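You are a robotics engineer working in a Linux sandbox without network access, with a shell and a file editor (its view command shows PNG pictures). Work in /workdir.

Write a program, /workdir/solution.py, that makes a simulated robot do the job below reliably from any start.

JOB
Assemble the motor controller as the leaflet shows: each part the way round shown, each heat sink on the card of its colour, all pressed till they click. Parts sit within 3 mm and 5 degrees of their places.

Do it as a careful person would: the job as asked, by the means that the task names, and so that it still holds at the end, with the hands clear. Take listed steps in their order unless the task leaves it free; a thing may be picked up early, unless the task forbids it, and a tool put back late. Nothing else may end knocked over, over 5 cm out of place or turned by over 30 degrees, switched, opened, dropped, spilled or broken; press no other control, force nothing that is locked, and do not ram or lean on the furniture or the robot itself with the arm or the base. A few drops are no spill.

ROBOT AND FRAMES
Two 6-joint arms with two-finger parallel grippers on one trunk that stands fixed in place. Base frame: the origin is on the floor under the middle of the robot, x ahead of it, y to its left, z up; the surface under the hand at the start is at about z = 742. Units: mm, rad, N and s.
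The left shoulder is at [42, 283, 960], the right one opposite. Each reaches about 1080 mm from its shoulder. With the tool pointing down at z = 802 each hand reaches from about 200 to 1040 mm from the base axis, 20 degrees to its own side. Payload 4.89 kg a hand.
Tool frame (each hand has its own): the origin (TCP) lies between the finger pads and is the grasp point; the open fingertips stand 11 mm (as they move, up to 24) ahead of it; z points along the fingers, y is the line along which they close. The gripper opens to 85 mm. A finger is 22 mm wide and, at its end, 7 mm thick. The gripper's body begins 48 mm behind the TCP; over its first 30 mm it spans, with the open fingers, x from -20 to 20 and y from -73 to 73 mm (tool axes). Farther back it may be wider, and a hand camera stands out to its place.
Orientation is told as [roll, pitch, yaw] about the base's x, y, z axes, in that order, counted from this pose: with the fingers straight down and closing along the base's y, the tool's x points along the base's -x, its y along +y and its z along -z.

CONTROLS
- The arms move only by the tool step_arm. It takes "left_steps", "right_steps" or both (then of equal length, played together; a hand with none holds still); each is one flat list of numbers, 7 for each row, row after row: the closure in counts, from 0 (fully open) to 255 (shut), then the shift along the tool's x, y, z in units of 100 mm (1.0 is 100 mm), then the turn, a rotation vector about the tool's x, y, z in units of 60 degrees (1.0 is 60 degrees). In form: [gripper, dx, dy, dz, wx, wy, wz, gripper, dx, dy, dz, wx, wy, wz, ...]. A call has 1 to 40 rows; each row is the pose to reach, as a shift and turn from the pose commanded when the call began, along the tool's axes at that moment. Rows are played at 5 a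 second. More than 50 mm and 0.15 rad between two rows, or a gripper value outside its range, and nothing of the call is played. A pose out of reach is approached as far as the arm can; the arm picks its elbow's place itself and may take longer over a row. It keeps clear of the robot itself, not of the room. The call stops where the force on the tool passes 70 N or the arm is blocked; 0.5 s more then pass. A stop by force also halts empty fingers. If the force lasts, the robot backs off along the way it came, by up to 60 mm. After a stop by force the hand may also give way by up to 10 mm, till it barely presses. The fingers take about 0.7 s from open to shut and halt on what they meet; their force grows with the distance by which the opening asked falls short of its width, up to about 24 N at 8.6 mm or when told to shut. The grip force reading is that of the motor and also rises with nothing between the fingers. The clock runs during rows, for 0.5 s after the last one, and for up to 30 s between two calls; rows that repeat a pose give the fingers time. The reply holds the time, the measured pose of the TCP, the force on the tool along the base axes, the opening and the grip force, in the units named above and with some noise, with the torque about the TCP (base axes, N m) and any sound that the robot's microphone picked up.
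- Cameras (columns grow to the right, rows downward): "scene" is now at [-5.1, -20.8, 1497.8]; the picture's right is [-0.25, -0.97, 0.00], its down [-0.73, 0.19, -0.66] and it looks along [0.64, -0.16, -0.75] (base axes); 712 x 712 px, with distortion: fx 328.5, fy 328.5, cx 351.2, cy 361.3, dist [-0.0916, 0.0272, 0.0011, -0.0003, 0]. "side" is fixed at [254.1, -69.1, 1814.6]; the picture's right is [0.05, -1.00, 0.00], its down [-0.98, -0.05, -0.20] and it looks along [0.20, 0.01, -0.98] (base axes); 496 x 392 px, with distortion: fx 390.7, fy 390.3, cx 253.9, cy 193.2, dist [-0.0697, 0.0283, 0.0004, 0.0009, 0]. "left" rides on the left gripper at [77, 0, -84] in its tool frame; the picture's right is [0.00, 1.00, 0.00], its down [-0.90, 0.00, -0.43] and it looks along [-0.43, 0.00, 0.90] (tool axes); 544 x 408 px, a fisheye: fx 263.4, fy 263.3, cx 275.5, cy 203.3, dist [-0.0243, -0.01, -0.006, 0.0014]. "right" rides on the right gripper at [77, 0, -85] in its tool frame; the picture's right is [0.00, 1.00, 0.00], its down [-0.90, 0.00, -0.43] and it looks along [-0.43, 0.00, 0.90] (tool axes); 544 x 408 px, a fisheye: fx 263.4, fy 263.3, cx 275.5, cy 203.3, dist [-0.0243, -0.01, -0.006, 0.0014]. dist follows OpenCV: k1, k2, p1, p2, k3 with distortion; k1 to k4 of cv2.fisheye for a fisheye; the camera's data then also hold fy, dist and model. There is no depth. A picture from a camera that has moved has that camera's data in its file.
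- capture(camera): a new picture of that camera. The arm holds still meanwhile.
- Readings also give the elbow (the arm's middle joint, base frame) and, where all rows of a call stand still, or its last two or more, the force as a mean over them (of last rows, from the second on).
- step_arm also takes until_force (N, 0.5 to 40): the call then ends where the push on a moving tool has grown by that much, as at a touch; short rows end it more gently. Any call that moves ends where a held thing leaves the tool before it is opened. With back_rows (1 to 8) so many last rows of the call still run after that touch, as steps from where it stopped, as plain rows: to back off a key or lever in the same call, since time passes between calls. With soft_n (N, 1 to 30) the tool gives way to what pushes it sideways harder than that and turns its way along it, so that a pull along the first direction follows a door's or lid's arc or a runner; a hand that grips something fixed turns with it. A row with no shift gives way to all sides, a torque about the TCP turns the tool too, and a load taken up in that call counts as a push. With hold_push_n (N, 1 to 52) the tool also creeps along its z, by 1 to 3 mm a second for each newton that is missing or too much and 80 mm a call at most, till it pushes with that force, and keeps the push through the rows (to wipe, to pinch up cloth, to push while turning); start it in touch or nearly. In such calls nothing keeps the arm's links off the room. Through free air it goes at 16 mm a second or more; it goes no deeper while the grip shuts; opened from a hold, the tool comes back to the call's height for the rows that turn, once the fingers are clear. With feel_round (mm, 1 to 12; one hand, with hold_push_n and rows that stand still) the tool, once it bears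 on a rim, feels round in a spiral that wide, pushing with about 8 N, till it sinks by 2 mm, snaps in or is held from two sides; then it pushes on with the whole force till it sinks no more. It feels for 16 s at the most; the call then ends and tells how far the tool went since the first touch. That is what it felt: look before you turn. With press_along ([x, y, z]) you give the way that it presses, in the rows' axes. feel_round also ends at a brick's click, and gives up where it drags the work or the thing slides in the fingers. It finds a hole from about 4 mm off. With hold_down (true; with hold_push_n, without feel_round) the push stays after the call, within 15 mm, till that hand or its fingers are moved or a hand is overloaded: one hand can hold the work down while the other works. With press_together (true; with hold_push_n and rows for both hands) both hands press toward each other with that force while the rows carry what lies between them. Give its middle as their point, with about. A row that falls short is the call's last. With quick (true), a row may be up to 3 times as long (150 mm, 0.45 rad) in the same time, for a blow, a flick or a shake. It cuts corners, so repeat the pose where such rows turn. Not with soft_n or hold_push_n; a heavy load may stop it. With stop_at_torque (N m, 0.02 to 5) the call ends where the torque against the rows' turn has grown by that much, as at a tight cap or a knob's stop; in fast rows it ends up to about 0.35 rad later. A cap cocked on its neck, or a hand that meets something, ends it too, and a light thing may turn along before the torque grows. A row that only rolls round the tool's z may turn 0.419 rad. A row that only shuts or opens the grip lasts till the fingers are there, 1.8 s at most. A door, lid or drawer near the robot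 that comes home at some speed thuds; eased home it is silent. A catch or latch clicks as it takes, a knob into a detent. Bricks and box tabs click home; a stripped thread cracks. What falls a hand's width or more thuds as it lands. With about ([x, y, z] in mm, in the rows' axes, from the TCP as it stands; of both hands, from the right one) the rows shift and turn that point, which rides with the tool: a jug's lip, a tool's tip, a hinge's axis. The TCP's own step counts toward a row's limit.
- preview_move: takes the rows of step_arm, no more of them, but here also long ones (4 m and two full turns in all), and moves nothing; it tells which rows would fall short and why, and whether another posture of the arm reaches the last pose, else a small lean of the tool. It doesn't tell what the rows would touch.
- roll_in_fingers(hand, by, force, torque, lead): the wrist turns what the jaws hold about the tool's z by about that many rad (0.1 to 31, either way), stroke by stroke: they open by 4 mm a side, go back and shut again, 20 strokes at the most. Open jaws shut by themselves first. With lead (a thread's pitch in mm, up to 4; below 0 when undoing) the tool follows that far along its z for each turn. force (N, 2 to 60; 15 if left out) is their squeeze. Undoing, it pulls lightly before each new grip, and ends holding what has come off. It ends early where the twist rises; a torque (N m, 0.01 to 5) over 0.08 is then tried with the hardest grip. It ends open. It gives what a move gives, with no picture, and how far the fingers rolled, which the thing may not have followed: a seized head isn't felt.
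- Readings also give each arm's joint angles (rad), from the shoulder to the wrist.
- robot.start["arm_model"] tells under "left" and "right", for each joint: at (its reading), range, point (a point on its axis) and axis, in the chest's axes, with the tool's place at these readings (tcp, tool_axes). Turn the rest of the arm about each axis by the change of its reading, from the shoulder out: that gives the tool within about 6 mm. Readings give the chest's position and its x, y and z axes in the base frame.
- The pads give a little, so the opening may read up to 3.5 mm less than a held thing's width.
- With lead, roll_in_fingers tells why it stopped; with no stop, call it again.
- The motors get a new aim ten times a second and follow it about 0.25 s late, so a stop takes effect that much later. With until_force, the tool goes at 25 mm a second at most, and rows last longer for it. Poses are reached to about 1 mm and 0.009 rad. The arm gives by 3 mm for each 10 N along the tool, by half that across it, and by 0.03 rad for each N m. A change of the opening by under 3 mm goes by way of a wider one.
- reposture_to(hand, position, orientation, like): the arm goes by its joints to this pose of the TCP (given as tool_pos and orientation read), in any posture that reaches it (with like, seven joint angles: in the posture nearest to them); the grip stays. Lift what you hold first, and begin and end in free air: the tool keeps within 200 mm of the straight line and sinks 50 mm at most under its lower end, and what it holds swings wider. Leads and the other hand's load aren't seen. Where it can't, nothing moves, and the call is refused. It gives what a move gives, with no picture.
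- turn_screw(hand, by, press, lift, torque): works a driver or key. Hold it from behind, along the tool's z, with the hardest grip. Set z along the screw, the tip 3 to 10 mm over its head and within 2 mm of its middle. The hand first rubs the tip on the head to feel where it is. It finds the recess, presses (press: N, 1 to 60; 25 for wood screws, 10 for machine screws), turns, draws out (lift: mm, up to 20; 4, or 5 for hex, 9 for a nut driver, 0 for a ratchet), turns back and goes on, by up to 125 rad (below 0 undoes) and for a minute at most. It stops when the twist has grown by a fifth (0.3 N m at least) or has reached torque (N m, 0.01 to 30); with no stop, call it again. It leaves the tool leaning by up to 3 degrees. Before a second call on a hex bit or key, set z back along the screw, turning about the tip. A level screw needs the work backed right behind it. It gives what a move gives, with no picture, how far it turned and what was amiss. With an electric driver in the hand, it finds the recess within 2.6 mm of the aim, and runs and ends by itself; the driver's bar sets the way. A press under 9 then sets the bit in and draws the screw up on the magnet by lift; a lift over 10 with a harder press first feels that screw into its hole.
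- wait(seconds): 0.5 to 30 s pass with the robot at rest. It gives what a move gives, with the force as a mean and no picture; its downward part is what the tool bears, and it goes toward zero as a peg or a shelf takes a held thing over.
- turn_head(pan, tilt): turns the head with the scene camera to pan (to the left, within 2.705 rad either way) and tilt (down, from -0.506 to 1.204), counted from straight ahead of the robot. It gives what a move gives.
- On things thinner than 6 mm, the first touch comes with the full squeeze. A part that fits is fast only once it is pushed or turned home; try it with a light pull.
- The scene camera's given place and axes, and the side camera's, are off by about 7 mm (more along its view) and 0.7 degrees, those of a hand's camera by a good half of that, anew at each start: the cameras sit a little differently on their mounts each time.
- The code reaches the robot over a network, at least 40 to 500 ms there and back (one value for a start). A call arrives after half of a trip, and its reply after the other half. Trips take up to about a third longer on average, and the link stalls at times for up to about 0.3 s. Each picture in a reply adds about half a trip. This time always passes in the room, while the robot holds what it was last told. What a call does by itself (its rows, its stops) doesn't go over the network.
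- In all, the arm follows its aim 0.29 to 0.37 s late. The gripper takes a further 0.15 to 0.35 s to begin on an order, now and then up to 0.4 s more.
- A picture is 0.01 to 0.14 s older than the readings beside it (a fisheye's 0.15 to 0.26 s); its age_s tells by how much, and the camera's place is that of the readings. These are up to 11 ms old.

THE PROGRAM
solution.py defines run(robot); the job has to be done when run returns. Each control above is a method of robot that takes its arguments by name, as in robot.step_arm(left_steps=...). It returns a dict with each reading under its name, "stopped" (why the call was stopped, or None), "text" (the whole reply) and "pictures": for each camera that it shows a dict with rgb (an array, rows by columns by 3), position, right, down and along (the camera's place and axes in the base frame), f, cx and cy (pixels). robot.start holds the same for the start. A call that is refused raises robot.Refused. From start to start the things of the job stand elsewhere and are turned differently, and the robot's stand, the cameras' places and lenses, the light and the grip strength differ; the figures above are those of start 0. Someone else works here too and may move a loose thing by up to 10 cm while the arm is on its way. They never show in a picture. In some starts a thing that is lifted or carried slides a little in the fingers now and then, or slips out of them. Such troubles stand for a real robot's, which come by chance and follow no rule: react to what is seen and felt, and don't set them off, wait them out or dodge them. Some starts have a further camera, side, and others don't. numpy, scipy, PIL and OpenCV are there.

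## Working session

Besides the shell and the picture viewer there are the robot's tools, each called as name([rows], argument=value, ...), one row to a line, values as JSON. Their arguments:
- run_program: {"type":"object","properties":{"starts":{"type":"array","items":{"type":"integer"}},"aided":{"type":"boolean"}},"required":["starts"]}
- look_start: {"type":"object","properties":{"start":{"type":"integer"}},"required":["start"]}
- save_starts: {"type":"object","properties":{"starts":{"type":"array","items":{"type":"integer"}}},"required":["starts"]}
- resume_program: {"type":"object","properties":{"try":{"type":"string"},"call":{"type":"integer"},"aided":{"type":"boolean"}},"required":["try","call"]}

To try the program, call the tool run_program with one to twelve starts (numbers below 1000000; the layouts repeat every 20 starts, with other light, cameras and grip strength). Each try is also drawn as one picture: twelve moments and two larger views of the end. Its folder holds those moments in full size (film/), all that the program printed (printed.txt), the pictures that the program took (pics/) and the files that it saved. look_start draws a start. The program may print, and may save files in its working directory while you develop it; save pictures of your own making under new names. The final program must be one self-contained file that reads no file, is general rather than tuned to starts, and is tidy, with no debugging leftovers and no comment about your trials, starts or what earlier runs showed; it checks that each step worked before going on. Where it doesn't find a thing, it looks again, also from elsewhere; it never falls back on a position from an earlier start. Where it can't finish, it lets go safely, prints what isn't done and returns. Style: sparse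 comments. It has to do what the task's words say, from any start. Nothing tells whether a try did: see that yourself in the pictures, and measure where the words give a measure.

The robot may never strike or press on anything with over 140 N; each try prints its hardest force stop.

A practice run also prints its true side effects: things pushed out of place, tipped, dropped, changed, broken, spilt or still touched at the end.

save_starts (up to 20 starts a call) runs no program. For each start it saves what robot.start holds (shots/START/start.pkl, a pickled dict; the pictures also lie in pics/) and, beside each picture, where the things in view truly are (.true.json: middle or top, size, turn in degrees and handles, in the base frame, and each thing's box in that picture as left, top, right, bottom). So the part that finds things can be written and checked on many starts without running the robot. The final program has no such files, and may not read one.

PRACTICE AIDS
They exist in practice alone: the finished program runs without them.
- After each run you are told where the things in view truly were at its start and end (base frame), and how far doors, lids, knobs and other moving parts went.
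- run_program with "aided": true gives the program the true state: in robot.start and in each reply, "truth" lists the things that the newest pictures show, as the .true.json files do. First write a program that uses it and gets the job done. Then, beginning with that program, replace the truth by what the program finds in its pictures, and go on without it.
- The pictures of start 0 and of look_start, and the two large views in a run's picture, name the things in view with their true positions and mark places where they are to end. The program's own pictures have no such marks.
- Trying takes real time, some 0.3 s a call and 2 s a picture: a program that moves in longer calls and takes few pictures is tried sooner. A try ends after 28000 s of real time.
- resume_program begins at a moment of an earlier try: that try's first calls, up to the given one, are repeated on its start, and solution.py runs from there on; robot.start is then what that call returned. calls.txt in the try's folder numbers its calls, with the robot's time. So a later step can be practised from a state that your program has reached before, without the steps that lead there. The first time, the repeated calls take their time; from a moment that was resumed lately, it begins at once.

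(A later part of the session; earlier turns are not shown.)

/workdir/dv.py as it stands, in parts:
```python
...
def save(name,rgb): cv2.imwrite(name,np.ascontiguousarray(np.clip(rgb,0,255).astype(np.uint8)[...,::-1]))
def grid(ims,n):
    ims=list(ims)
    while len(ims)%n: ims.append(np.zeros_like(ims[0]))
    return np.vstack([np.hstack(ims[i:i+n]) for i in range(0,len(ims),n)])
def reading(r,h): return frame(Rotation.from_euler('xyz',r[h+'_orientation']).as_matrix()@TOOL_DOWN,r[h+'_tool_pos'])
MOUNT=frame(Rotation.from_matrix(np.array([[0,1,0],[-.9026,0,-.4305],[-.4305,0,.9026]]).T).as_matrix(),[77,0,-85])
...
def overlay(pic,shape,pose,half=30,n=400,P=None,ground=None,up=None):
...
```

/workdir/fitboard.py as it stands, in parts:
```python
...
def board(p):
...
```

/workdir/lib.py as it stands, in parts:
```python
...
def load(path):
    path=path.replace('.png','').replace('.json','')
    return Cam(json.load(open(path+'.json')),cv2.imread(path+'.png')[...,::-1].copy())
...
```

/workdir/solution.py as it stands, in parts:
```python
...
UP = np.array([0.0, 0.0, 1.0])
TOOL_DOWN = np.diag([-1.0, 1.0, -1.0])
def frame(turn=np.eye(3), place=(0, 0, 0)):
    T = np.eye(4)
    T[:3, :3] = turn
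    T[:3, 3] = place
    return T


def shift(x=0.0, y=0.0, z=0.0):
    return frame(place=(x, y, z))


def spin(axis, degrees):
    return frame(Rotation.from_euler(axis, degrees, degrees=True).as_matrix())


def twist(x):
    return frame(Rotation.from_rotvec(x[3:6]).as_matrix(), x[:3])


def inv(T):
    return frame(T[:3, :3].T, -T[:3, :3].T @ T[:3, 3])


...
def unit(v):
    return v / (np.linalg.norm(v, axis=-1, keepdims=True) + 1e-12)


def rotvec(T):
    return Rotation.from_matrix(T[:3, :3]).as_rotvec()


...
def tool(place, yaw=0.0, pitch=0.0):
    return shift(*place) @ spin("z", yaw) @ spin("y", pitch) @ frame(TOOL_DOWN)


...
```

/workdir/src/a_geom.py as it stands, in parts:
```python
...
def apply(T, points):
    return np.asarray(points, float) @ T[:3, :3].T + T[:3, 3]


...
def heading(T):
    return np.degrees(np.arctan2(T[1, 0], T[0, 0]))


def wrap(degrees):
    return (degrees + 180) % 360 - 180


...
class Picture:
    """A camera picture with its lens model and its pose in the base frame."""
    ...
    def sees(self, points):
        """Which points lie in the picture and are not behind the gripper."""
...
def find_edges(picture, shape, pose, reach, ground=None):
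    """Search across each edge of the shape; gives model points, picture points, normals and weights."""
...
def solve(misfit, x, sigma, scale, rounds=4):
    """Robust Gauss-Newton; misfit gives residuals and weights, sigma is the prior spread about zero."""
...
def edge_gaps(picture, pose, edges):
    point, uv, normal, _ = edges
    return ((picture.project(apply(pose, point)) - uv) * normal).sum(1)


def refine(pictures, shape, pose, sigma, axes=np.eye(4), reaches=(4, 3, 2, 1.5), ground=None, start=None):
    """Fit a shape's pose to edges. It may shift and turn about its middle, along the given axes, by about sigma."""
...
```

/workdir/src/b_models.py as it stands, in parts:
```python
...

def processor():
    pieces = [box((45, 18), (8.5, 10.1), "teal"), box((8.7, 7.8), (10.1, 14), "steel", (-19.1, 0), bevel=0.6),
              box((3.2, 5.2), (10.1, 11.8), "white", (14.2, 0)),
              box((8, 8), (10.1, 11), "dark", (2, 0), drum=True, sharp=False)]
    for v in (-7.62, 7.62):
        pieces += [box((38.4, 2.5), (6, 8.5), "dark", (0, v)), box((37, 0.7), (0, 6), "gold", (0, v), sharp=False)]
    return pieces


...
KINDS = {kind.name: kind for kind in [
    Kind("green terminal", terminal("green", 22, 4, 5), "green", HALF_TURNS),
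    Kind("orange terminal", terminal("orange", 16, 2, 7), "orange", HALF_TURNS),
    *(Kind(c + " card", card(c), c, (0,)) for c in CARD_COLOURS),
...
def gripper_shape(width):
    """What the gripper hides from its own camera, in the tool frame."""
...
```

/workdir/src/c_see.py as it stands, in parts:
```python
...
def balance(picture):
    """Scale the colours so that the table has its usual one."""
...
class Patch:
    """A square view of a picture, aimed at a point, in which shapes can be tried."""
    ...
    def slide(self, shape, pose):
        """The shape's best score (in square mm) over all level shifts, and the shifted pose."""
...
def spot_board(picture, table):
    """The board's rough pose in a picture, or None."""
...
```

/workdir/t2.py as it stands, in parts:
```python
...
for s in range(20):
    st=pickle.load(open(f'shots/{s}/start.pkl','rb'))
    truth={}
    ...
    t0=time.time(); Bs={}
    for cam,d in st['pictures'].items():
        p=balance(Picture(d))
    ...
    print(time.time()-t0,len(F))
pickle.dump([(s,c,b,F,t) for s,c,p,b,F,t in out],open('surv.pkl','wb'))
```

```bash
cd /workdir && cat > t3.py <<'E'
from dv import *
NM={'green terminal block':'green terminal','orange terminal block':'orange terminal','black relay':'relay','processor module':'processor'}
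def nm(n): return NM.get(n,n.replace(' driver','').replace(' blade',''))
D=pickle.load(open('surv.pkl','rb'))
ims=[]; rows=[]
for s,cam,b,F,T in D:
    st=pickle.load(open(f'shots/{s}/start.pkl','rb')); p=balance(Picture(st['pictures'][cam])); p.blinds=[(gripper_shape(85),reading(st,cam)),(BOARD_BLOCK,b)]
    F=sorted(F,key=lambda f:-f[2]*(1-min(f[4]/1.5,.9))); keep=[]
    for f in F:
        c=apply(f[1],KINDS[f[0]].shape.centre)
        if f[3]<.6 or f[5]<.5: continue
        if any(np.linalg.norm(c-k[0])<.45*(min(KINDS[f[0]].shape.size[:2])+min(KINDS[k[1][0]].shape.size[:2]))+6 for k in keep): continue
        keep.append((c,f))
    used=set()
    for t in T:
        c=np.array(t['centre']); n=nm(t['name']); sight=c-p.eye
        if not p.sees(c+np.array([[0,0,0],[15,0,0],[-15,0,0],[0,15,0],[0,-15,0]])).all() or np.hypot(*sight[:2])>1.15*-sight[2]: continue
        m=[(i,k) for i,k in enumerate(keep) if np.linalg.norm(k[0]-c)<18]
        ok=[(i,k) for i,k in m if k[1][0]==n]
        if ok:
            f=ok[0][1][1]; e=wrap(heading(f[1])-t['yaw']); sym=len(KINDS[n].turns)>1 and 'fuse' not in n or n=='relay'
            if sym: e=wrap(2*e)/2
            rows.append((n,f[3],f[4],abs(e)))
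            if abs(e)<15: continue
        print(s,cam,n,'->',[(k[1][0],np.round(k[1][3:5],1)) for i,k in m],round(e) if ok else '')
        im=overlay(p,KINDS[m[0][1][1][0]].shape if m else None,m[0][1][1][1] if m else None,40,160,P=c); cv2.putText(im,f'{s} {n}',(2,12),0,.45,(255,0,0),1); ims.append(im)
    for c,f in keep:
        if not any(np.linalg.norm(c-t['centre'])<18 for t in T): rows.append(('?'+f[0],f[3],f[4],0))
for n in sorted({r[0] for r in rows}):
    a=np.array([r[1:] for r in rows if r[0]==n]); print(n,len(a),'odds',np.percentile(a[:,0],[0,10,50,100]),'clutter',np.percentile(a[:,1],[0,50,90,100]),'yaw',np.percentile(a[:,2],[50,90]))
save('v/a.png',grid(ims[:96],12))
E
python3 t3.py
```

```text
0 right red card -> [('red card', array([0.9, 0.1]))] -179
0 right blue card -> [('knob', array([2.1, 0.1]))] 
0 right relay -> [('relay', array([0.9, 0. ]))] 17
0 right relay -> [('knob', array([1.7, 0. ]))] 
0 right relay -> [('knob', array([1.3, 0. ]))] 
0 left red card -> [('display', array([1.5, 0.5]))] 
0 left purple card -> [('purple card', array([1.1, 0. ]))] 179
0 left blue card -> [('blue card', array([0.8, 0. ]))] -178
1 right relay -> [('knob', array([1.2, 0. ]))] 
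1 right relay -> [('knob', array([2.2, 0. ]))] 
1 left purple heat sink -> [] 
1 left blue card -> [('blue card', array([0.9, 0. ]))] -179
1 left relay -> [('knob', array([0.8, 0. ]))] 
1 left relay -> [('knob', array([0.7, 0. ]))] 
2 right green terminal -> [] 
2 right relay -> [('knob', array([1.6, 0. ]))] 
2 left purple card -> [('purple card', array([0.9, 0. ]))] -179
2 left blue card -> [('blue card', array([0.8, 0. ]))] 179
2 left relay -> [('relay', array([1.2, 0. ]))] 71
2 left relay -> [('relay', array([0.9, 0. ]))] -18
3 right purple card -> [('display', array([1.3, 0.2]))] 
3 right orange terminal -> [('orange terminal', array([1., 0.]))] -85
3 right relay -> [('knob', array([1.7, 0. ]))] 
3 right relay -> [] 
4 right blue card -> [('blue heat sink', array([1.1, 0.1]))] 
4 right orange terminal -> [] 
4 right relay -> [('knob', array([2.1, 0. ]))] 
4 right relay -> [('knob', array([2.3, 0. ]))] 
4 left relay -> [('knob', array([1.1, 0. ]))] 
5 right purple card -> [('relay', array([1.3, 0.1]))] 
5 right relay -> [('knob', array([1.8, 0. ]))] 
5 right relay -> [('knob', array([1.6, 0. ]))] 
5 left orange terminal -> [('orange terminal', array([1.2, 0. ]))] -15
5 left relay -> [] 
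5 left relay -> [('relay', array([0.9, 0. ]))] -20
5 left red fuse -> [('red fuse', array([1.4, 0. ]))] 29
6 right purple card -> [('purple card', array([0.9, 0. ]))] -180
6 right blue card -> [('blue card', array([0.8, 0. ]))] -178
6 right relay -> [('knob', array([1.4, 0. ]))] 
6 right relay -> [('knob', array([1.7, 0. ]))] 
6 right yellow fuse -> [('yellow fuse', array([1.5, 0. ]))] 61
6 left purple card -> [('purple card', array([1., 0.]))] -180
6 left blue card -> [('blue card', array([0.9, 0. ]))] -178
7 right relay -> [('knob', array([1.5, 0. ]))] 
7 right relay -> [('knob', array([1.8, 0. ]))] 
7 right relay -> [('knob', array([1.6, 0. ]))] 
7 right red fuse -> [('red fuse', array([1.3, 0. ]))] 16
7 left purple card -> [('display', array([1.4, 0.1]))] 
7 left blue card -> [('blue card', array([0.7, 0. ]))] 177
8 right purple card -> [('purple card', array([0.9, 0. ]))] 180
8 right orange terminal -> [('orange terminal', array([1.2, 0. ]))] -18
8 right relay -> [('knob', array([1.2, 0. ]))] 
8 right relay -> [('knob', array([1.7, 0. ]))] 
8 right relay -> [('knob', array([1.3, 0. ]))] 
8 left blue card -> [('blue heat sink', array([1.1, 0.1]))] 
8 left relay -> [] 
9 right relay -> [('knob', array([1.2, 0. ]))] 
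9 right relay -> [('knob', array([1.6, 0. ]))] 
9 right relay -> [('knob', array([1.3, 0. ]))] 
9 left purple card -> [('purple card', array([0.9, 0. ]))] -180
9 left blue card -> [('blue card', array([0.7, 0. ]))] -179
9 left relay -> [('knob', array([0.8, 0. ]))] 
9 left relay -> [('relay', array([0.6, 0. ]))] -32
10 right orange terminal -> [('knob', array([1.1, 0. ]))] 
10 right relay -> [('knob', array([1., 0.]))] 
10 right relay -> [('knob', array([1.2, 0. ]))] 
10 left purple card -> [('display', array([1.7, 0.1]))] 
10 left blue card -> [('blue card', array([0.9, 0. ]))] 179
11 right blue card -> [('blue heat sink', array([0.9, 0.1]))] 
11 right orange terminal -> [('knob', array([0.9, 0. ]))] 
11 right relay -> [('knob', array([1.6, 0. ]))] 
11 right relay -> [('knob', array([0.8, 0. ]))] 
11 right relay -> [('knob', array([1.2, 0. ]))] 
11 left red card -> [('red card', array([0.8, 0. ]))] -179
11 left purple card -> [('purple card', array([0.7, 0. ]))] -179
11 left blue card -> [('relay', array([1.2, 0.1]))] 
11 left orange terminal -> [] 
11 left relay -> [('knob', array([0.9, 0. ]))] 
11 left relay -> [('knob', array([0.8, 0. ]))] 
12 right relay -> [('relay', array([1.3, 0. ]))] 16
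12 right relay -> [('knob', array([1.8, 0. ]))] 
12 left blue card -> [('blue card', array([0.9, 0. ]))] -179
13 right purple card -> [('display', array([1.3, 0.1]))] 
13 right relay -> [('knob', array([1., 0.]))] 
13 right relay -> [('knob', array([1.4, 0. ]))] 
13 right relay -> [('knob', array([1.8, 0. ]))] 
13 right red fuse -> [('red fuse', array([1.8, 0.1]))] -163
13 left relay -> [('knob', array([0.9, 0. ]))] 
14 right purple card -> [('purple card', array([1., 0.]))] -179
14 right orange terminal -> [('orange terminal', array([0.9, 0. ]))] 85
14 right relay -> [('knob', array([1.4, 0. ]))] 
14 right relay -> [('relay', array([0.9, 0. ]))] -15
14 right relay -> [('knob', array([1.2, 0. ]))] 
14 left purple card -> [('purple card', array([0.9, 0. ]))] -179
14 left blue card -> [('blue card', array([0.7, 0. ]))] 180
15 right blue card -> [('blue heat sink', array([0.9, 0.1]))] 
15 right relay -> [] 
15 right relay -> [('knob', array([1., 0.]))] 
15 left purple card -> [('purple card', array([1., 0.]))] 179
15 left purple heat sink -> [] 
15 left blue card -> [('blue card', array([0.9, 0. ]))] 177
15 left relay -> [('relay', array([1.4, 0.1]))] -32
16 right blue card -> [('display', array([0.8, 0.1]))] 
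16 right relay -> [('knob', array([1., 0.]))] 
16 right relay -> [('knob', array([1.1, 0. ]))] 
16 left blue card -> [('blue card', array([1.1, 0. ]))] 177
16 left relay -> [('knob', array([1.1, 0. ]))] 
17 right purple heat sink -> [] 
17 right green terminal -> [('knob', array([1.9, 0.3])), ('knob', array([2. , 0.6]))] 
17 right relay -> [('knob', array([2., 0.]))] 
17 left blue card -> [('blue card', array([1.1, 0. ]))] -180
17 left yellow fuse -> [('yellow fuse', array([1.7, 0. ]))] 176
18 right purple card -> [('purple card', array([0.7, 0. ]))] -180
18 right blue card -> [('relay', array([1. , 0.2]))] 
18 right orange terminal -> [('knob', array([0.8, 0. ]))] 
18 right relay -> [('knob', array([1.1, 0. ]))] 
18 right relay -> [('knob', array([0.9, 0. ]))] 
18 left red card -> [('red card', array([1.2, 0. ]))] -180
18 left purple card -> [('purple card', array([1.3, 0. ]))] -180
18 left blue card -> [('blue card', array([0.9, 0. ]))] -179
19 right purple card -> [('purple card', array([0.8, 0. ]))] 179
19 right orange terminal -> [] 
19 right relay -> [('knob', array([1., 0.]))] 
19 right relay -> [('knob', array([1.6, 0. ]))] 
19 left red card -> [('red card', array([1., 0.]))] 177
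19 left relay -> [] 
?display 75 odds [0.79 1.14 1.74 2.84] clutter [0.   0.   0.83 1.38] yaw [0. 0.]
?knob 651 odds [0.6  0.97 2.16 3.43] clutter [0.   0.27 1.48 1.79] yaw [0. 0.]
?orange terminal 60 odds [0.67 0.74 0.88 1.74] clutter [0.02 0.33 0.46 0.57] yaw [0. 0.]
?purple heat sink 8 odds [0.61 0.61 0.68 0.73] clutter [0.33 0.37 0.51 0.57] yaw [0. 0.]
?red fuse 1 odds [1.52 1.52 1.52 1.52] clutter [0.08 0.08 0.08 0.08] yaw [0. 0.]
?relay 39 odds [0.61 1.37 2.16 2.82] clutter [0.   0.23 0.88 1.08] yaw [0. 0.]
?yellow fuse 41 odds [0.7  1.86 2.   2.18] clutter [0.   0.21 0.41 0.56] yaw [0. 0.]
blue card 15 odds [0.67 0.69 0.87 1.1 ] clutter [0. 0. 0. 0.] yaw [179.  179.6]
blue heat sink 26 odds [1.3  1.5  1.79 2.18] clutter [0. 0. 0. 0.] yaw [1. 3.]
green terminal 70 odds [0.6  0.77 1.05 1.56] clutter [0.   0.   0.   0.28] yaw [3.5 8. ]
orange terminal 19 odds [0.71 0.87 1.08 1.37] clutter [0.   0.   0.01 0.03] yaw [ 7.  31.4]
processor 19 odds [0.85 0.91 1.19 1.49] clutter [0. 0. 0. 0.] yaw [1. 2.]
purple card 19 odds [0.69 0.81 0.91 1.29] clutter [0.   0.   0.   0.05] yaw [179. 180.]
purple heat sink 28 odds [0.63 0.84 1.18 1.66] clutter [0. 0. 0. 0.] yaw [2. 4.]
red card 19 odds [0.81 0.89 1.06 1.25] clutter [0.   0.   0.04 0.1 ] yaw [  1. 179.]
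red fuse 18 odds [1.11 1.19 1.4  1.82] clutter [0.   0.   0.01 0.06] yaw [ 5.  19.9]
red heat sink 23 odds [0.63 1.02 1.37 1.9 ] clutter [0. 0. 0. 0.] yaw [2. 4.]
relay 9 odds [0.65 0.83 0.89 1.43] clutter [0.   0.   0.02 0.12] yaw [18.  39.8]
yellow fuse 21 odds [0.68 1.04 1.34 1.74] clutter [0.   0.   0.   0.01] yaw [ 3. 11.]
```

View /workdir/v/a.png

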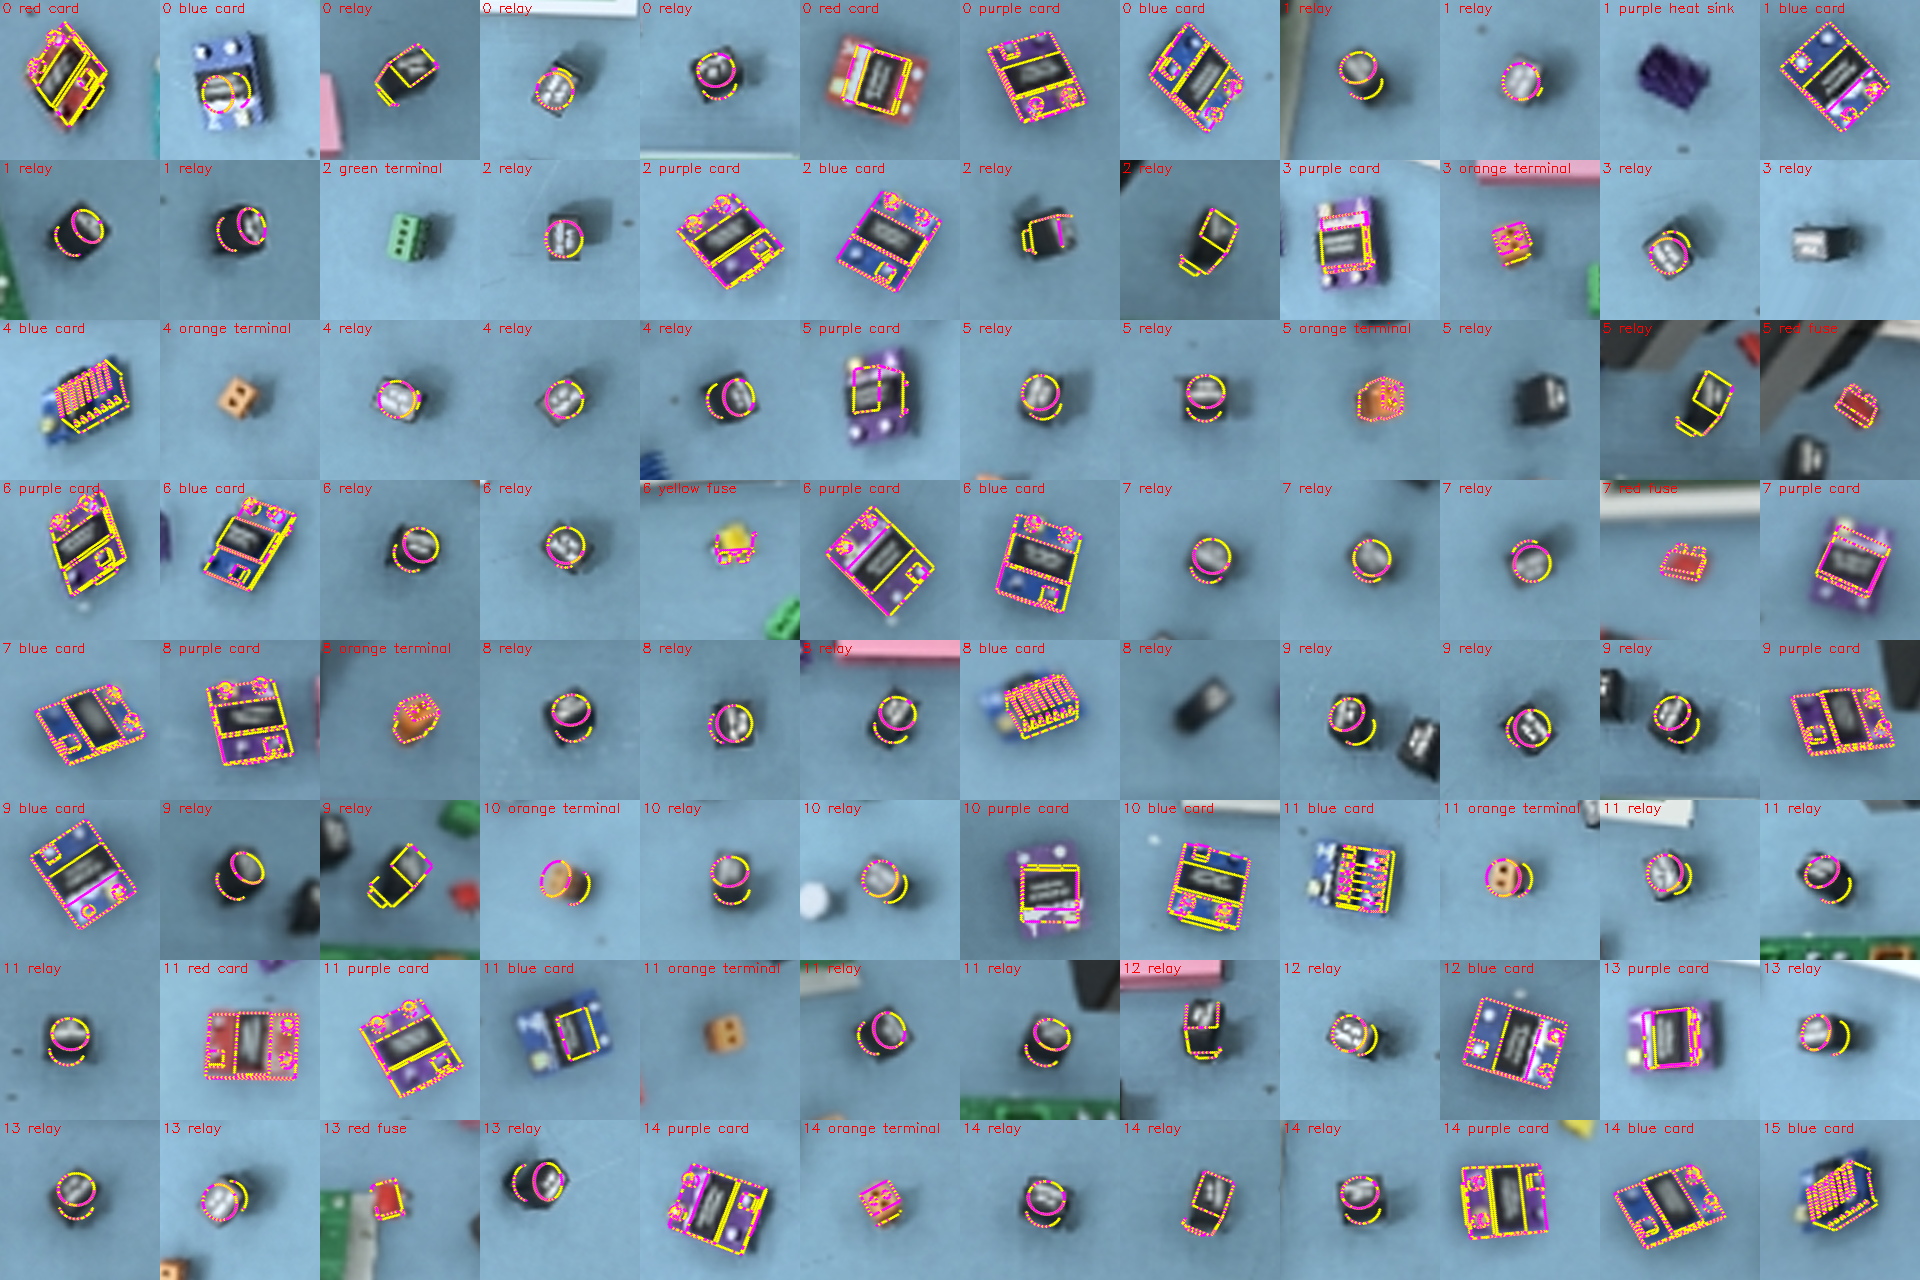

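```bash
cd /workdir && cat > src/d_arm.py <<'E'


CAMERA_MOUNT = shift(77, 0, -85) @ spin("y", -25.5) @ spin("z", 90)
OPEN = 85.1


class Trouble(Exception):
    """A step did not go as planned; the caller looks again and tries anew."""


class Arm:
    """One arm: its readings, the pose last commanded, its kinematics and its camera."""

    def __init__(self, robot, side, sounds):
        self.robot, self.side, self.sounds = robot, side, sounds
        self.read(robot.start)
        self.aim, self.opening = self.pose, self.width
        self.mount, self.calibrated = CAMERA_MOUNT, False
        model = robot.start["arm_model"][side]
        joint, across = np.array(model["point"], float), np.array(model["axis"][1], float)
        self.base = joint[0] + robot.start["chest position"]
        self.offset = (joint - joint[0]) @ across
        flat = joint - self.offset[:, None] * across
        self.upper, self.fore = np.linalg.norm(flat[3] - flat[1]), np.linalg.norm(flat[4] - flat[3])
        self.link = abs((joint[6] - joint[5]) @ np.array(model["axis"][5], float))
        self.hand = abs((np.array(model["tcp"]) - joint[5]) @ np.array(model["axis"][6], float))
        self.roll_limit = np.degrees(model["range"][6][1])

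    def read(self, reply):
        turn = Rotation.from_euler("xyz", reply[self.side + "_orientation"]).as_matrix()
        self.pose = frame(turn @ TOOL_DOWN, reply[self.side + "_tool_pos"])
        self.width = reply[self.side + "_width"]
        self.force = np.array(reply[self.side + "_wrist_force"], float)
        self.stopped = reply.get("stopped")
        self.heard = str(reply.get("heard", ""))
        if self.heard:
            self.sounds.append(self.heard)

    def posture(self, poses):
        """For tool poses: the room left to the arm's limits, its yaw free of wraps, and points along its links."""
        z, x = poses[:, :3, 2], poses[:, :3, 0]
        wrist = poses[:, :3, 3] - self.hand * z
        rel = wrist - self.base
        radius = np.hypot(rel[:, 0], rel[:, 1])
        pan = np.arctan2(rel[:, 1], rel[:, 0]) - np.arcsin(np.clip(self.offset[5] / radius, -1, 1))
        ahead = np.stack([np.cos(pan), np.sin(pan), 0 * pan], 1)
        across = np.cross(UP, ahead)
        link = unit(np.cross(z, across))
        inner = wrist - self.link * link
        outer = inner - (self.offset[5] - self.offset[4]) * across
        far, high = ((outer - self.base) * ahead).sum(1), outer[:, 2] - self.base[2]
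        span = np.hypot(far, high)
        bend = np.clip((self.upper ** 2 + span ** 2 - self.fore ** 2) / (2 * self.upper * span), -1, 1)
        rise = np.arctan2(high, far) + np.arccos(bend)
        elbow = self.base + self.upper * (np.cos(rise)[:, None] * ahead + np.sin(rise)[:, None] * UP)
        roll = np.degrees(np.arctan2((np.cross(x, link) * z).sum(1), -(x * link).sum(1)))
        room = np.min([self.upper + self.fore - 15 - span, span - 170, far - 60, 3 * (self.roll_limit - 5 - np.abs(roll)),
                       600 * (0.9 - np.abs((z * across).sum(1)))], 0)
        cap = outer - np.sign(self.offset[5]) * 20 * across
        links = [wrist + 100 * z, wrist + 50 * z, wrist, wrist - 20 * z, inner, inner - 20 * link, cap,
                 *(outer + t * (elbow - outer) for t in (0, 0.15, 0.3, 0.5, 0.75, 1))]
        return room, np.degrees(pan) - roll, np.stack(links, 1)

    def path(self, start, end, step=45.0):
        """Poses from start to end; the hand rolls the way that its last joint allows."""
        ends = []
        for pose, near in zip((start, end), self.posture(np.array([start, end]))[1]):
            lean = Rotation.align_vectors([pose[:3, 2]], [-UP])[0]
            yaw = heading(frame(lean.inv().as_matrix() @ pose[:3, :3] @ TOOL_DOWN))
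            ends.append(np.concatenate([pose[:3, 3], lean.as_rotvec(), [np.radians(near + wrap(yaw - near))]]))
        change = ends[1] - ends[0]
        turn = np.hypot(np.linalg.norm(change[3:6]), change[6]) * (1.2 if np.abs(change[3:6]).max() > 0.1 else 1)
        n = int(max(np.linalg.norm(change[:3]) / step, turn / 0.143)) + 1
        rows = ends[0] + change * np.arange(1, n + 1)[:, None] / n
        return [twist(row) @ spin("z", np.degrees(row[6])) @ frame(TOOL_DOWN) for row in rows]

    def play(self, poses, opening=None, **options):
        """Play poses as rows, in as many calls as it takes; gives False if the arm was stopped."""
        if opening is not None:
            self.opening = opening
        closure = float(np.clip(3 * (OPEN - self.opening), 0, 255))
        heard = ""
        for first in range(0, len(poses), 40):
            rows = []
            for pose in poses[first:first + 40]:
                step = inv(self.aim) @ pose
                rows += [closure, *map(float, step[:3, 3] / 100), *map(float, rotvec(step) / np.radians(60))]
            try:
                self.read(self.robot.step_arm(**{self.side + "_steps": rows}, **options))
            except self.robot.Refused as why:
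                raise Trouble(f"move refused: {why}")
            heard = self.heard = heard + self.heard
            drifted = np.linalg.norm(self.pose[:3, 3] - pose[:3, 3]) > 4
            self.aim = self.pose if self.stopped or drifted or "hold_push_n" in options else pose
            if self.stopped:
                return False
        return True

    def move(self, *stops, opening=None, settle=2, step=45.0, **options):
        poses = [self.aim]
        for stop in stops:
            poses += self.path(poses[-1], stop, step)
        return self.play(poses[1:] + poses[-1:] * settle, opening, **options)

    def picture(self, data=None):
        data = data or self.robot.capture(camera=self.side)["pictures"][self.side]
        picture = balance(Picture(data, self.pose @ self.mount))
        picture.tool = self.pose
        picture.blinds = [(gripper_shape(self.width), self.pose)]
        return picture
E
cat > devlog.py <<'E'


import pickle
LOG=[]; TAG=['']
_picture=Arm.picture
def picture(self,data=None):
    data=data or self.robot.capture(camera=self.side)['pictures'][self.side]
    p=_picture(self,data)
    LOG.append(dict(tag=TAG[0],hand=self.side,pic={k:v for k,v in data.items() if k!='truth'},tool=self.pose,width=self.width,mount=self.mount))
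    return p
Arm.picture=picture
def dump(extra=None): pickle.dump((LOG,extra),open('log.pkl','wb'))
E
cat > exp.py <<'E'
def run(robot):
    S=[]; R=Arm(robot,'right',S); L=Arm(robot,'left',S)
    truth=robot.start['truth']
    B=spot_board(balance(Picture(robot.start['pictures']['right'])),742); b=B[:3,3]
    TAG[0]='start'; R.picture(robot.start['pictures']['right']); L.picture(robot.start['pictures']['left'])
    L.move(tool((420,480,1060)))
    def view(x,y,h,yaw,pitch):
        T=tool((0,0,0),yaw,pitch); T[:3,3]=np.array([b[0]+x,b[1]+y,742+h])-(T@CAMERA_MOUNT)[:3,3]
        room=R.posture(T[None])[0][0]
        if room<0: print('skip',x,y,room); return
        if not R.move(T): print(R.stopped)
        R.picture()
    TAG[0]='survey'
    for v in ((-20,-250,250,90,25),(170,-230,250,90,30),(130,-20,240,90,10),(130,200,250,90,20),(120,260,250,0,25),(-120,330,250,-20,20),(-60,120,230,-90,5),(-140,0,230,0,0),(-170,-200,250,30,25),(40,0,230,0,38)): view(*v)
    TAG[0]='close'
    pts=[np.array(t['centre']) for t in truth]; rng=np.random.default_rng(1)
    cur=R.pose[:3,3]; yaw=0
    while pts:
        i=int(np.argmin([np.linalg.norm(p-cur) for p in pts])); cur=pts.pop(i)
        if cur[1]<b[1]-240 or cur[0]>b[0]+150: continue
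        yaw=np.clip(yaw+rng.uniform(-50,50),-90,90)
        T=tool((cur[0],cur[1],742+92),yaw)
        if R.posture(T[None])[0][0]<0: continue
        if not R.move(T,opening=45): print(R.stopped)
        R.picture()
    dump(truth)
E
python3 -c "
from dv import *
print(CAMERA_MOUNT,MOUNT)
class Rb: pass
r=Rb(); r.start=pickle.load(open('shots/0/start.pkl','rb'))
for h in ('right','left'):
    A=Arm(r,h,[]); print(A.base,A.offset,A.upper,A.fore,A.link,A.hand,A.roll_limit); print(A.posture(A.pose[None])[:2],A.posture(A.pose[None])[2][0,-1],r.start[h+'_elbow'])
    print(A.posture(np.array([tool((600,-100,800),y) for y in (-170,-90,0,90,170)]))[:2])
"
cat src/[a-d]_*.py devlog.py exp.py > solution.py
```

```text
[[  0.    -0.9   -0.43  77.  ]
 [  1.     0.     0.     0.  ]
 [  0.    -0.43   0.9  -85.  ]
 [  0.     0.     0.     1.  ]] [[  0.    -0.9   -0.43  77.  ]
 [  1.     0.     0.     0.  ]
 [  0.    -0.43   0.9  -85.  ]
 [  0.     0.     0.     1.  ]]
[  60.  -420.   960.1] [  0.   138.04 138.04   6.98   7.01 134.04 134.01] 424.99697822516254 391.9972056105671 99.99394999999997 242.01 175.00021824019274
(array([252.87]), array([0.])) [ 106.91 -417.88 1382.49] [108.4, -409.6, 1382.8]
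(array([ -5.04, 185.04, 282.28, 282.28,  54.96]), array([190., -90.,   0.,  90., 170.]))
[ 60.  420.  960.1] [   0.   -137.95 -137.95   -7.03   -6.97 -133.94 -134.01] 424.9957611140947 392.0152248619822 100.02631999999998 242.02373999999998 175.00021824019274
(array([247.85]), array([0.])) [ 104.62  414.19 1382.71] [102.6, 409.0, 1382.1]
(array([100.88, 159.19, 159.19, 139.12,  40.88]), array([-170.,  -90.,    0.,   90., -190.]))
```

run_program(starts=[1,6,10,19], aided=true)

```text
start 1: the program ran to its end; ended at 69 s after 43 calls; force stops 0; side effects: none; picture: runs/010_start1/film.png
truly, at the start (base frame, mm): red driver card middle [420.0, 2.0, 750.0], turned -81.0 degrees; red heat sink middle [669.0, 91.0, 750.0], turned 78.0 degrees; purple driver card middle [532.0, 53.0, 750.0], turned 104.0 degrees; purple heat sink middle [700.0, -47.0, 750.0], turned 58.0 degrees; blue driver card middle [436.0, -110.0, 750.0], turned -51.0 degrees; blue heat sink middle [494.0, -235.0, 750.0], turned -54.0 degrees; green terminal block middle [794.0, -305.0, 752.0], turned 117.0 degrees; green terminal block middle [447.0, -267.0, 752.0], turned -153.0 degrees; green terminal block middle [484.0, -468.0, 752.0], turned -53.0 degrees; orange terminal block middle [440.0, -339.0, 752.0], turned 168.0 degrees; black relay middle [602.0, -419.0, 756.0], turned 40.0 degrees; black relay middle [767.0, -366.0, 756.0], turned 6.0 degrees; black relay middle [411.0, -474.0, 756.0], turned 157.0 degrees; red blade fuse middle [819.0, -388.0, 744.0], turned -104.0 degrees; yellow blade fuse middle [505.0, -304.0, 744.0], turned 28.0 degrees; processor module middle [902.0, 29.0, 749.0], turned 47.0 degrees
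truly, at the end (base frame, mm): red driver card middle [420.0, 2.0, 750.0], turned -81.0 degrees; red heat sink middle [669.0, 91.0, 750.0], turned 78.0 degrees; purple driver card middle [532.0, 53.0, 750.0], turned 104.0 degrees; purple heat sink middle [700.0, -47.0, 750.0], turned 58.0 degrees; blue driver card middle [436.0, -110.0, 750.0], turned -51.0 degrees; blue heat sink middle [494.0, -235.0, 750.0], turned -54.0 degrees; green terminal block middle [794.0, -305.0, 752.0], turned 117.0 degrees; green terminal block middle [447.0, -267.0, 752.0], turned -153.0 degrees; green terminal block middle [484.0, -468.0, 752.0], turned -53.0 degrees; orange terminal block middle [440.0, -339.0, 752.0], turned 168.0 degrees; black relay middle [602.0, -419.0, 756.0], turned 40.0 degrees; black relay middle [767.0, -366.0, 756.0], turned 6.0 degrees; black relay middle [411.0, -474.0, 756.0], turned 157.0 degrees; red blade fuse middle [819.0, -388.0, 744.0], turned -104.0 degrees; yellow blade fuse middle [505.0, -304.0, 744.0], turned 28.0 degrees; processor module middle [902.0, 29.0, 749.0], turned 47.0 degrees
skip 120 260 -29.7951168125511

start 6: the program ran to its end; ended at 55 s after 39 calls; force stops 0; side effects: none; picture: runs/010_start6/film.png
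truly, at the start (base frame, mm): red driver card middle [720.0, -85.0, 750.0], turned -129.0 degrees; red heat sink middle [802.0, 93.0, 750.0], turned -18.0 degrees; purple driver card middle [496.0, 69.0, 750.0], turned 130.0 degrees; purple heat sink middle [641.0, 123.0, 750.0], turned -154.0 degrees; blue driver card middle [634.0, 53.0, 750.0], turned 68.0 degrees; blue heat sink middle [394.0, -156.0, 750.0], turned 121.0 degrees; green terminal block middle [684.0, -237.0, 752.0], turned -31.0 degrees; green terminal block middle [365.0, -332.0, 752.0], turned 138.0 degrees; green terminal block middle [693.0, -286.0, 752.0], turned -126.0 degrees; orange terminal block middle [557.0, -538.0, 752.0], turned 117.0 degrees; black relay middle [511.0, -481.0, 756.0], turned -107.0 degrees; black relay middle [444.0, -321.0, 756.0], turned 52.0 degrees; black relay middle [738.0, -265.0, 756.0], turned 39.0 degrees; red blade fuse middle [700.0, -506.0, 744.0], turned -48.0 degrees; yellow blade fuse middle [743.0, -201.0, 744.0], turned 29.0 degrees; processor module middle [511.0, -321.0, 749.0], turned -93.0 degrees
truly, at the end (base frame, mm): red driver card middle [720.0, -85.0, 750.0], turned -129.0 degrees; red heat sink middle [802.0, 93.0, 750.0], turned -18.0 degrees; purple driver card middle [496.0, 69.0, 750.0], turned 130.0 degrees; purple heat sink middle [641.0, 123.0, 750.0], turned -154.0 degrees; blue driver card middle [634.0, 53.0, 750.0], turned 68.0 degrees; blue heat sink middle [394.0, -156.0, 750.0], turned 121.0 degrees; green terminal block middle [684.0, -237.0, 752.0], turned -31.0 degrees; green terminal block middle [365.0, -332.0, 752.0], turned 138.0 degrees; green terminal block middle [693.0, -286.0, 752.0], turned -126.0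 degrees; orange terminal block middle [557.0, -538.0, 752.0], turned 117.0 degrees; black relay middle [511.0, -481.0, 756.0], turned -107.0 degrees; black relay middle [444.0, -321.0, 756.0], turned 52.0 degrees; black relay middle [738.0, -265.0, 756.0], turned 39.0 degrees; red blade fuse middle [700.0, -506.0, 744.0], turned -48.0 degrees; yellow blade fuse middle [743.0, -201.0, 744.0], turned 29.0 degrees; processor module middle [511.0, -321.0, 749.0], turned -93.0 degrees
skip 120 260 -49.05457344467163

start 10: the program ran to its end; ended at 69 s after 39 calls; force stops 0; side effects: none; picture: runs/010_start10/film.png
truly, at the start (base frame, mm): red driver card middle [714.0, -179.0, 750.0], turned 19.0 degrees; red heat sink middle [558.0, 76.0, 750.0], turned -57.0 degrees; purple driver card middle [486.0, 108.0, 750.0], turned -78.0 degrees; purple heat sink middle [729.0, 99.0, 750.0], turned -80.0 degrees; blue driver card middle [729.0, 19.0, 750.0], turned -104.0 degrees; blue heat sink middle [620.0, 46.0, 750.0], turned -166.0 degrees; green terminal block middle [500.0, -326.0, 752.0], turned -111.0 degrees; green terminal block middle [453.0, -225.0, 752.0], turned -109.0 degrees; green terminal block middle [775.0, -451.0, 752.0], turned -123.0 degrees; orange terminal block middle [382.0, -70.0, 752.0], turned 177.0 degrees; black relay middle [645.0, -328.0, 756.0], turned -146.0 degrees; black relay middle [569.0, -349.0, 756.0], turned -6.0 degrees; black relay middle [399.0, -258.0, 756.0], turned -118.0 degrees; red blade fuse middle [716.0, -59.0, 744.0], turned 121.0 degrees; yellow blade fuse middle [764.0, -400.0, 744.0], turned -71.0 degrees; processor module middle [662.0, 162.0, 749.0], turned -21.0 degrees
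truly, at the end (base frame, mm): red driver card middle [714.0, -179.0, 750.0], turned 19.0 degrees; red heat sink middle [558.0, 76.0, 750.0], turned -57.0 degrees; purple driver card middle [486.0, 108.0, 750.0], turned -78.0 degrees; purple heat sink middle [729.0, 99.0, 750.0], turned -80.0 degrees; blue driver card middle [729.0, 19.0, 750.0], turned -104.0 degrees; blue heat sink middle [620.0, 46.0, 750.0], turned -166.0 degrees; green terminal block middle [500.0, -326.0, 752.0], turned -111.0 degrees; green terminal block middle [453.0, -225.0, 752.0], turned -109.0 degrees; green terminal block middle [775.0, -451.0, 752.0], turned -123.0 degrees; orange terminal block middle [382.0, -70.0, 752.0], turned 177.0 degrees; black relay middle [645.0, -328.0, 756.0], turned -146.0 degrees; black relay middle [569.0, -349.0, 756.0], turned -6.0 degrees; black relay middle [399.0, -258.0, 756.0], turned -118.0 degrees; red blade fuse middle [716.0, -59.0, 744.0], turned 121.0 degrees; yellow blade fuse middle [764.0, -400.0, 744.0], turned -71.0 degrees; processor module middle [662.0, 162.0, 749.0], turned -21.0 degrees
skip 120 260 -32.84054763197548

start 19: the program ran to its end; ended at 50 s after 31 calls; force stops 0; side effects: none; picture: runs/010_start19/film.png
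truly, at the start (base frame, mm): red driver card middle [831.0, 89.0, 750.0], turned 123.0 degrees; red heat sink middle [912.0, -148.0, 750.0], turned -127.0 degrees; purple driver card middle [603.0, -194.0, 750.0], turned 161.0 degrees; purple heat sink middle [786.0, 198.0, 750.0], turned 79.0 degrees; blue driver card middle [940.0, 47.0, 750.0], turned -168.0 degrees; blue heat sink middle [899.0, -83.0, 750.0], turned -140.0 degrees; green terminal block middle [781.0, -334.0, 752.0], turned -133.0 degrees; green terminal block middle [819.0, -394.0, 752.0], turned -50.0 degrees; green terminal block middle [776.0, -454.0, 752.0], turned -134.0 degrees; orange terminal block middle [509.0, -228.0, 752.0], turned -90.0 degrees; black relay middle [594.0, -135.0, 756.0], turned -43.0 degrees; black relay middle [904.0, -283.0, 756.0], turned -38.0 degrees; black relay middle [624.0, -418.0, 756.0], turned -143.0 degrees; red blade fuse middle [579.0, -311.0, 744.0], turned -5.0 degrees; yellow blade fuse middle [637.0, -324.0, 744.0], turned 61.0 degrees; processor module middle [905.0, -210.0, 749.0], turned 150.0 degrees
truly, at the end (base frame, mm): red driver card middle [831.0, 89.0, 750.0], turned 123.0 degrees; red heat sink middle [912.0, -148.0, 750.0], turned -127.0 degrees; purple driver card middle [603.0, -194.0, 750.0], turned 161.0 degrees; purple heat sink middle [786.0, 198.0, 750.0], turned 79.0 degrees; blue driver card middle [940.0, 47.0, 750.0], turned -168.0 degrees; blue heat sink middle [899.0, -83.0, 750.0], turned -140.0 degrees; green terminal block middle [781.0, -334.0, 752.0], turned -133.0 degrees; green terminal block middle [819.0, -394.0, 752.0], turned -50.0 degrees; green terminal block middle [776.0, -454.0, 752.0], turned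 -134.0 degrees; orange terminal block middle [509.0, -228.0, 752.0], turned -90.0 degrees; black relay middle [594.0, -135.0, 756.0], turned -43.0 degrees; black relay middle [904.0, -283.0, 756.0], turned -38.0 degrees; black relay middle [624.0, -418.0, 756.0], turned -143.0 degrees; red blade fuse middle [579.0, -311.0, 744.0], turned -5.0 degrees; yellow blade fuse middle [637.0, -324.0, 744.0], turned 61.0 degrees; processor module middle [905.0, -210.0, 749.0], turned 150.0 degrees
skip 130 -20 -5.537525740836145
skip 130 200 -124.41868876921603
skip 120 260 -204.8482472552571
skip 40 0 -58.22225495213172
```

```bash
cd /workdir; ls runs
```

```text
002_start0
003_start0
004_start0
005_start0
006_start0
007_start0
008_start0
009_start0
010_start1
010_start10
010_start19
010_start6
```

```bash
cd /workdir && cat >> src/c_see.py <<'E'


def calibrate(pictures, board, mount, board_sigma):
    """Fit the board's pose and the camera's place on the hand to pictures of the board; also gives the fit's quality."""
    def placed(x):
        for picture in pictures:
            picture.pose = picture.tool @ mount @ twist(x[6:])
        return board @ twist(x[:6])

    def misfit(x):
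        pose = placed(x)
        return np.concatenate([edge_gaps(p, pose, e) for p, e in zip(pictures, edges)]), weight

    x, sigma = np.zeros(12), np.array([*board_sigma, 5, 5, 5, 0.01, 0.01, 0.01])
    edges = []
    for picture in pictures:
        patch = Patch(picture, board[:3, 3], BOARD.radius, 25)
        own = max((patch.slide(BOARD, board @ spin("z", d)) for d in (-2, 0, 2)), key=lambda t: t[0])[1]
        own = refine([picture], BOARD, own, (5, 5, 8, 0.02, 0.02, 0.03), reaches=(6, 5, 4, 3, 2), ground=COLOURS[0])[0]
        edges.append(find_edges(picture, BOARD, own, 2, COLOURS[0]))
    weight = 0.3 * np.concatenate([e[3] for e in edges])
    for scale in (20, 5, 2):
        x = solve(misfit, x, sigma, scale, 2)
    for reach in (3, 2, 1.5):
        pose = placed(x)
        edges = [find_edges(p, BOARD, pose, reach, COLOURS[0]) for p in pictures]
        weight = 0.3 * np.concatenate([e[3] for e in edges])
        x = solve(misfit, x, sigma, 0.4 * reach, 3)
    quality = weight @ (np.abs(misfit(x)[0]) < 0.6) / (weight.sum() + 1)
    return placed(x), mount @ twist(x[6:]), quality
E
cat >> dv.py <<'E'
NM={'green terminal block':'green terminal','orange terminal block':'orange terminal','black relay':'relay','processor module':'processor'}
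def nm(n): return NM.get(n,n.replace(' driver','').replace(' blade',''))
def frompkl(d,mount=None):
    p=balance(Picture(d['pic'],d['tool']@(d['mount'] if mount is None else mount))); p.tool=d['tool']; p.blinds=[(gripper_shape(d['width']),d['tool'])]; p.tag=d['tag']; return p
E
cat > t2.py <<'E'
from dv import *
out={}; ims=[]
for s in (1,6,10,19):
    LOG,truth=pickle.load(open(f'runs/010_start{s}/log.pkl','rb'))
    pics=[frompkl(d) for d in LOG if d['hand']=='right']
    B=spot_board(pics[0],742); t=time.time()
    sv=[p for p in pics if p.tag!='close']
    use=[p for p in sv if p.sees(apply(B,BOARD.mid)).mean()>.5]
    B1,M,q=calibrate(use,B,CAMERA_MOUNT,(20,20,3,.002,.002,.1))
    D=inv(CAMERA_MOUNT)@M
    print(s,len(use),B1[:3,3],np.degrees(rotvec(B1@spin('z',90))),D[:3,3],rotvec(D)*1e3,round(q,2),round(time.time()-t,1))
    for sub in (use[::2],use[1::2]):
        for p in sub: p.pose=p.tool@CAMERA_MOUNT
        B2,M2,q=calibrate(sub,B,CAMERA_MOUNT,(20,20,3,.002,.002,.1)); D=inv(M)@M2
        print('    ',B2[:3,3]-B1[:3,3],D[:3,3],rotvec(D)*1e3,round(q,2))
    out[s]=(B1,M)
    if s==6: ims=[p.rgb for p in sv]+[p.rgb for p in pics[-2:]]
pickle.dump(out,open('cal.pkl','wb'))
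save('v/a.png',grid(ims,4))
E
python3 t2.py
```

```text
1 5 [ 615.31 -249.8   763.81] [0.02 0.03 0.11] [2.45 0.17 0.85] [-3.73  3.37 -1.08] 0.73 1.7
     [ 0.04 -0.04  0.38] [-0.09  0.22 -0.18] [1.25 0.59 1.94] 0.74
     [-0.24  0.1  -0.16] [ 0.88  0.42 -0.16] [ 2.84 -3.17  1.55] 0.73
6 5 [ 565.11 -149.72  763.4 ] [ 0.05 -0.02  0.13] [ 2.36 -2.84  1.81] [ 4.61  5.69 -8.1 ] 0.82 1.4
     [-0.1   0.03  0.26] [ 0.03  0.29 -0.28] [ 1.86 -0.1   4.29] 0.83
     [-0.95  0.25  0.65] [ 1.63  0.15 -1.04] [ 3.02 -4.1   6.37] 0.82
10 5 [ 565.25 -149.81  763.66] [ 0.05 -0.02  0.07] [ 0.77  0.86 -0.78] [-6.74  8.68 -1.24] 0.69 1.5
     [-0.4  -0.38 -0.49] [-0.79  0.54  0.77] [3.64 1.34 1.93] 0.71
     [-0.72  0.17 -0.45] [1.69 1.01 0.59] [ 7.73 -4.2   4.1 ] 0.71
19 3 [ 764.74 -150.4   761.85] [ 0.01 -0.02 -0.29] [ 1.03 -1.04 -5.8 ] [1.54 0.8  2.64] 0.72 1.0
     [ 3.61 -1.47  0.15] [-1.47  2.81  1.7 ] [-2.11  0.08 -1.02] 0.7
     [-1.08 -3.93 -0.05] [-0.93  3.07  1.21] [-3.36 -1.1  -2.48] 0.79
```

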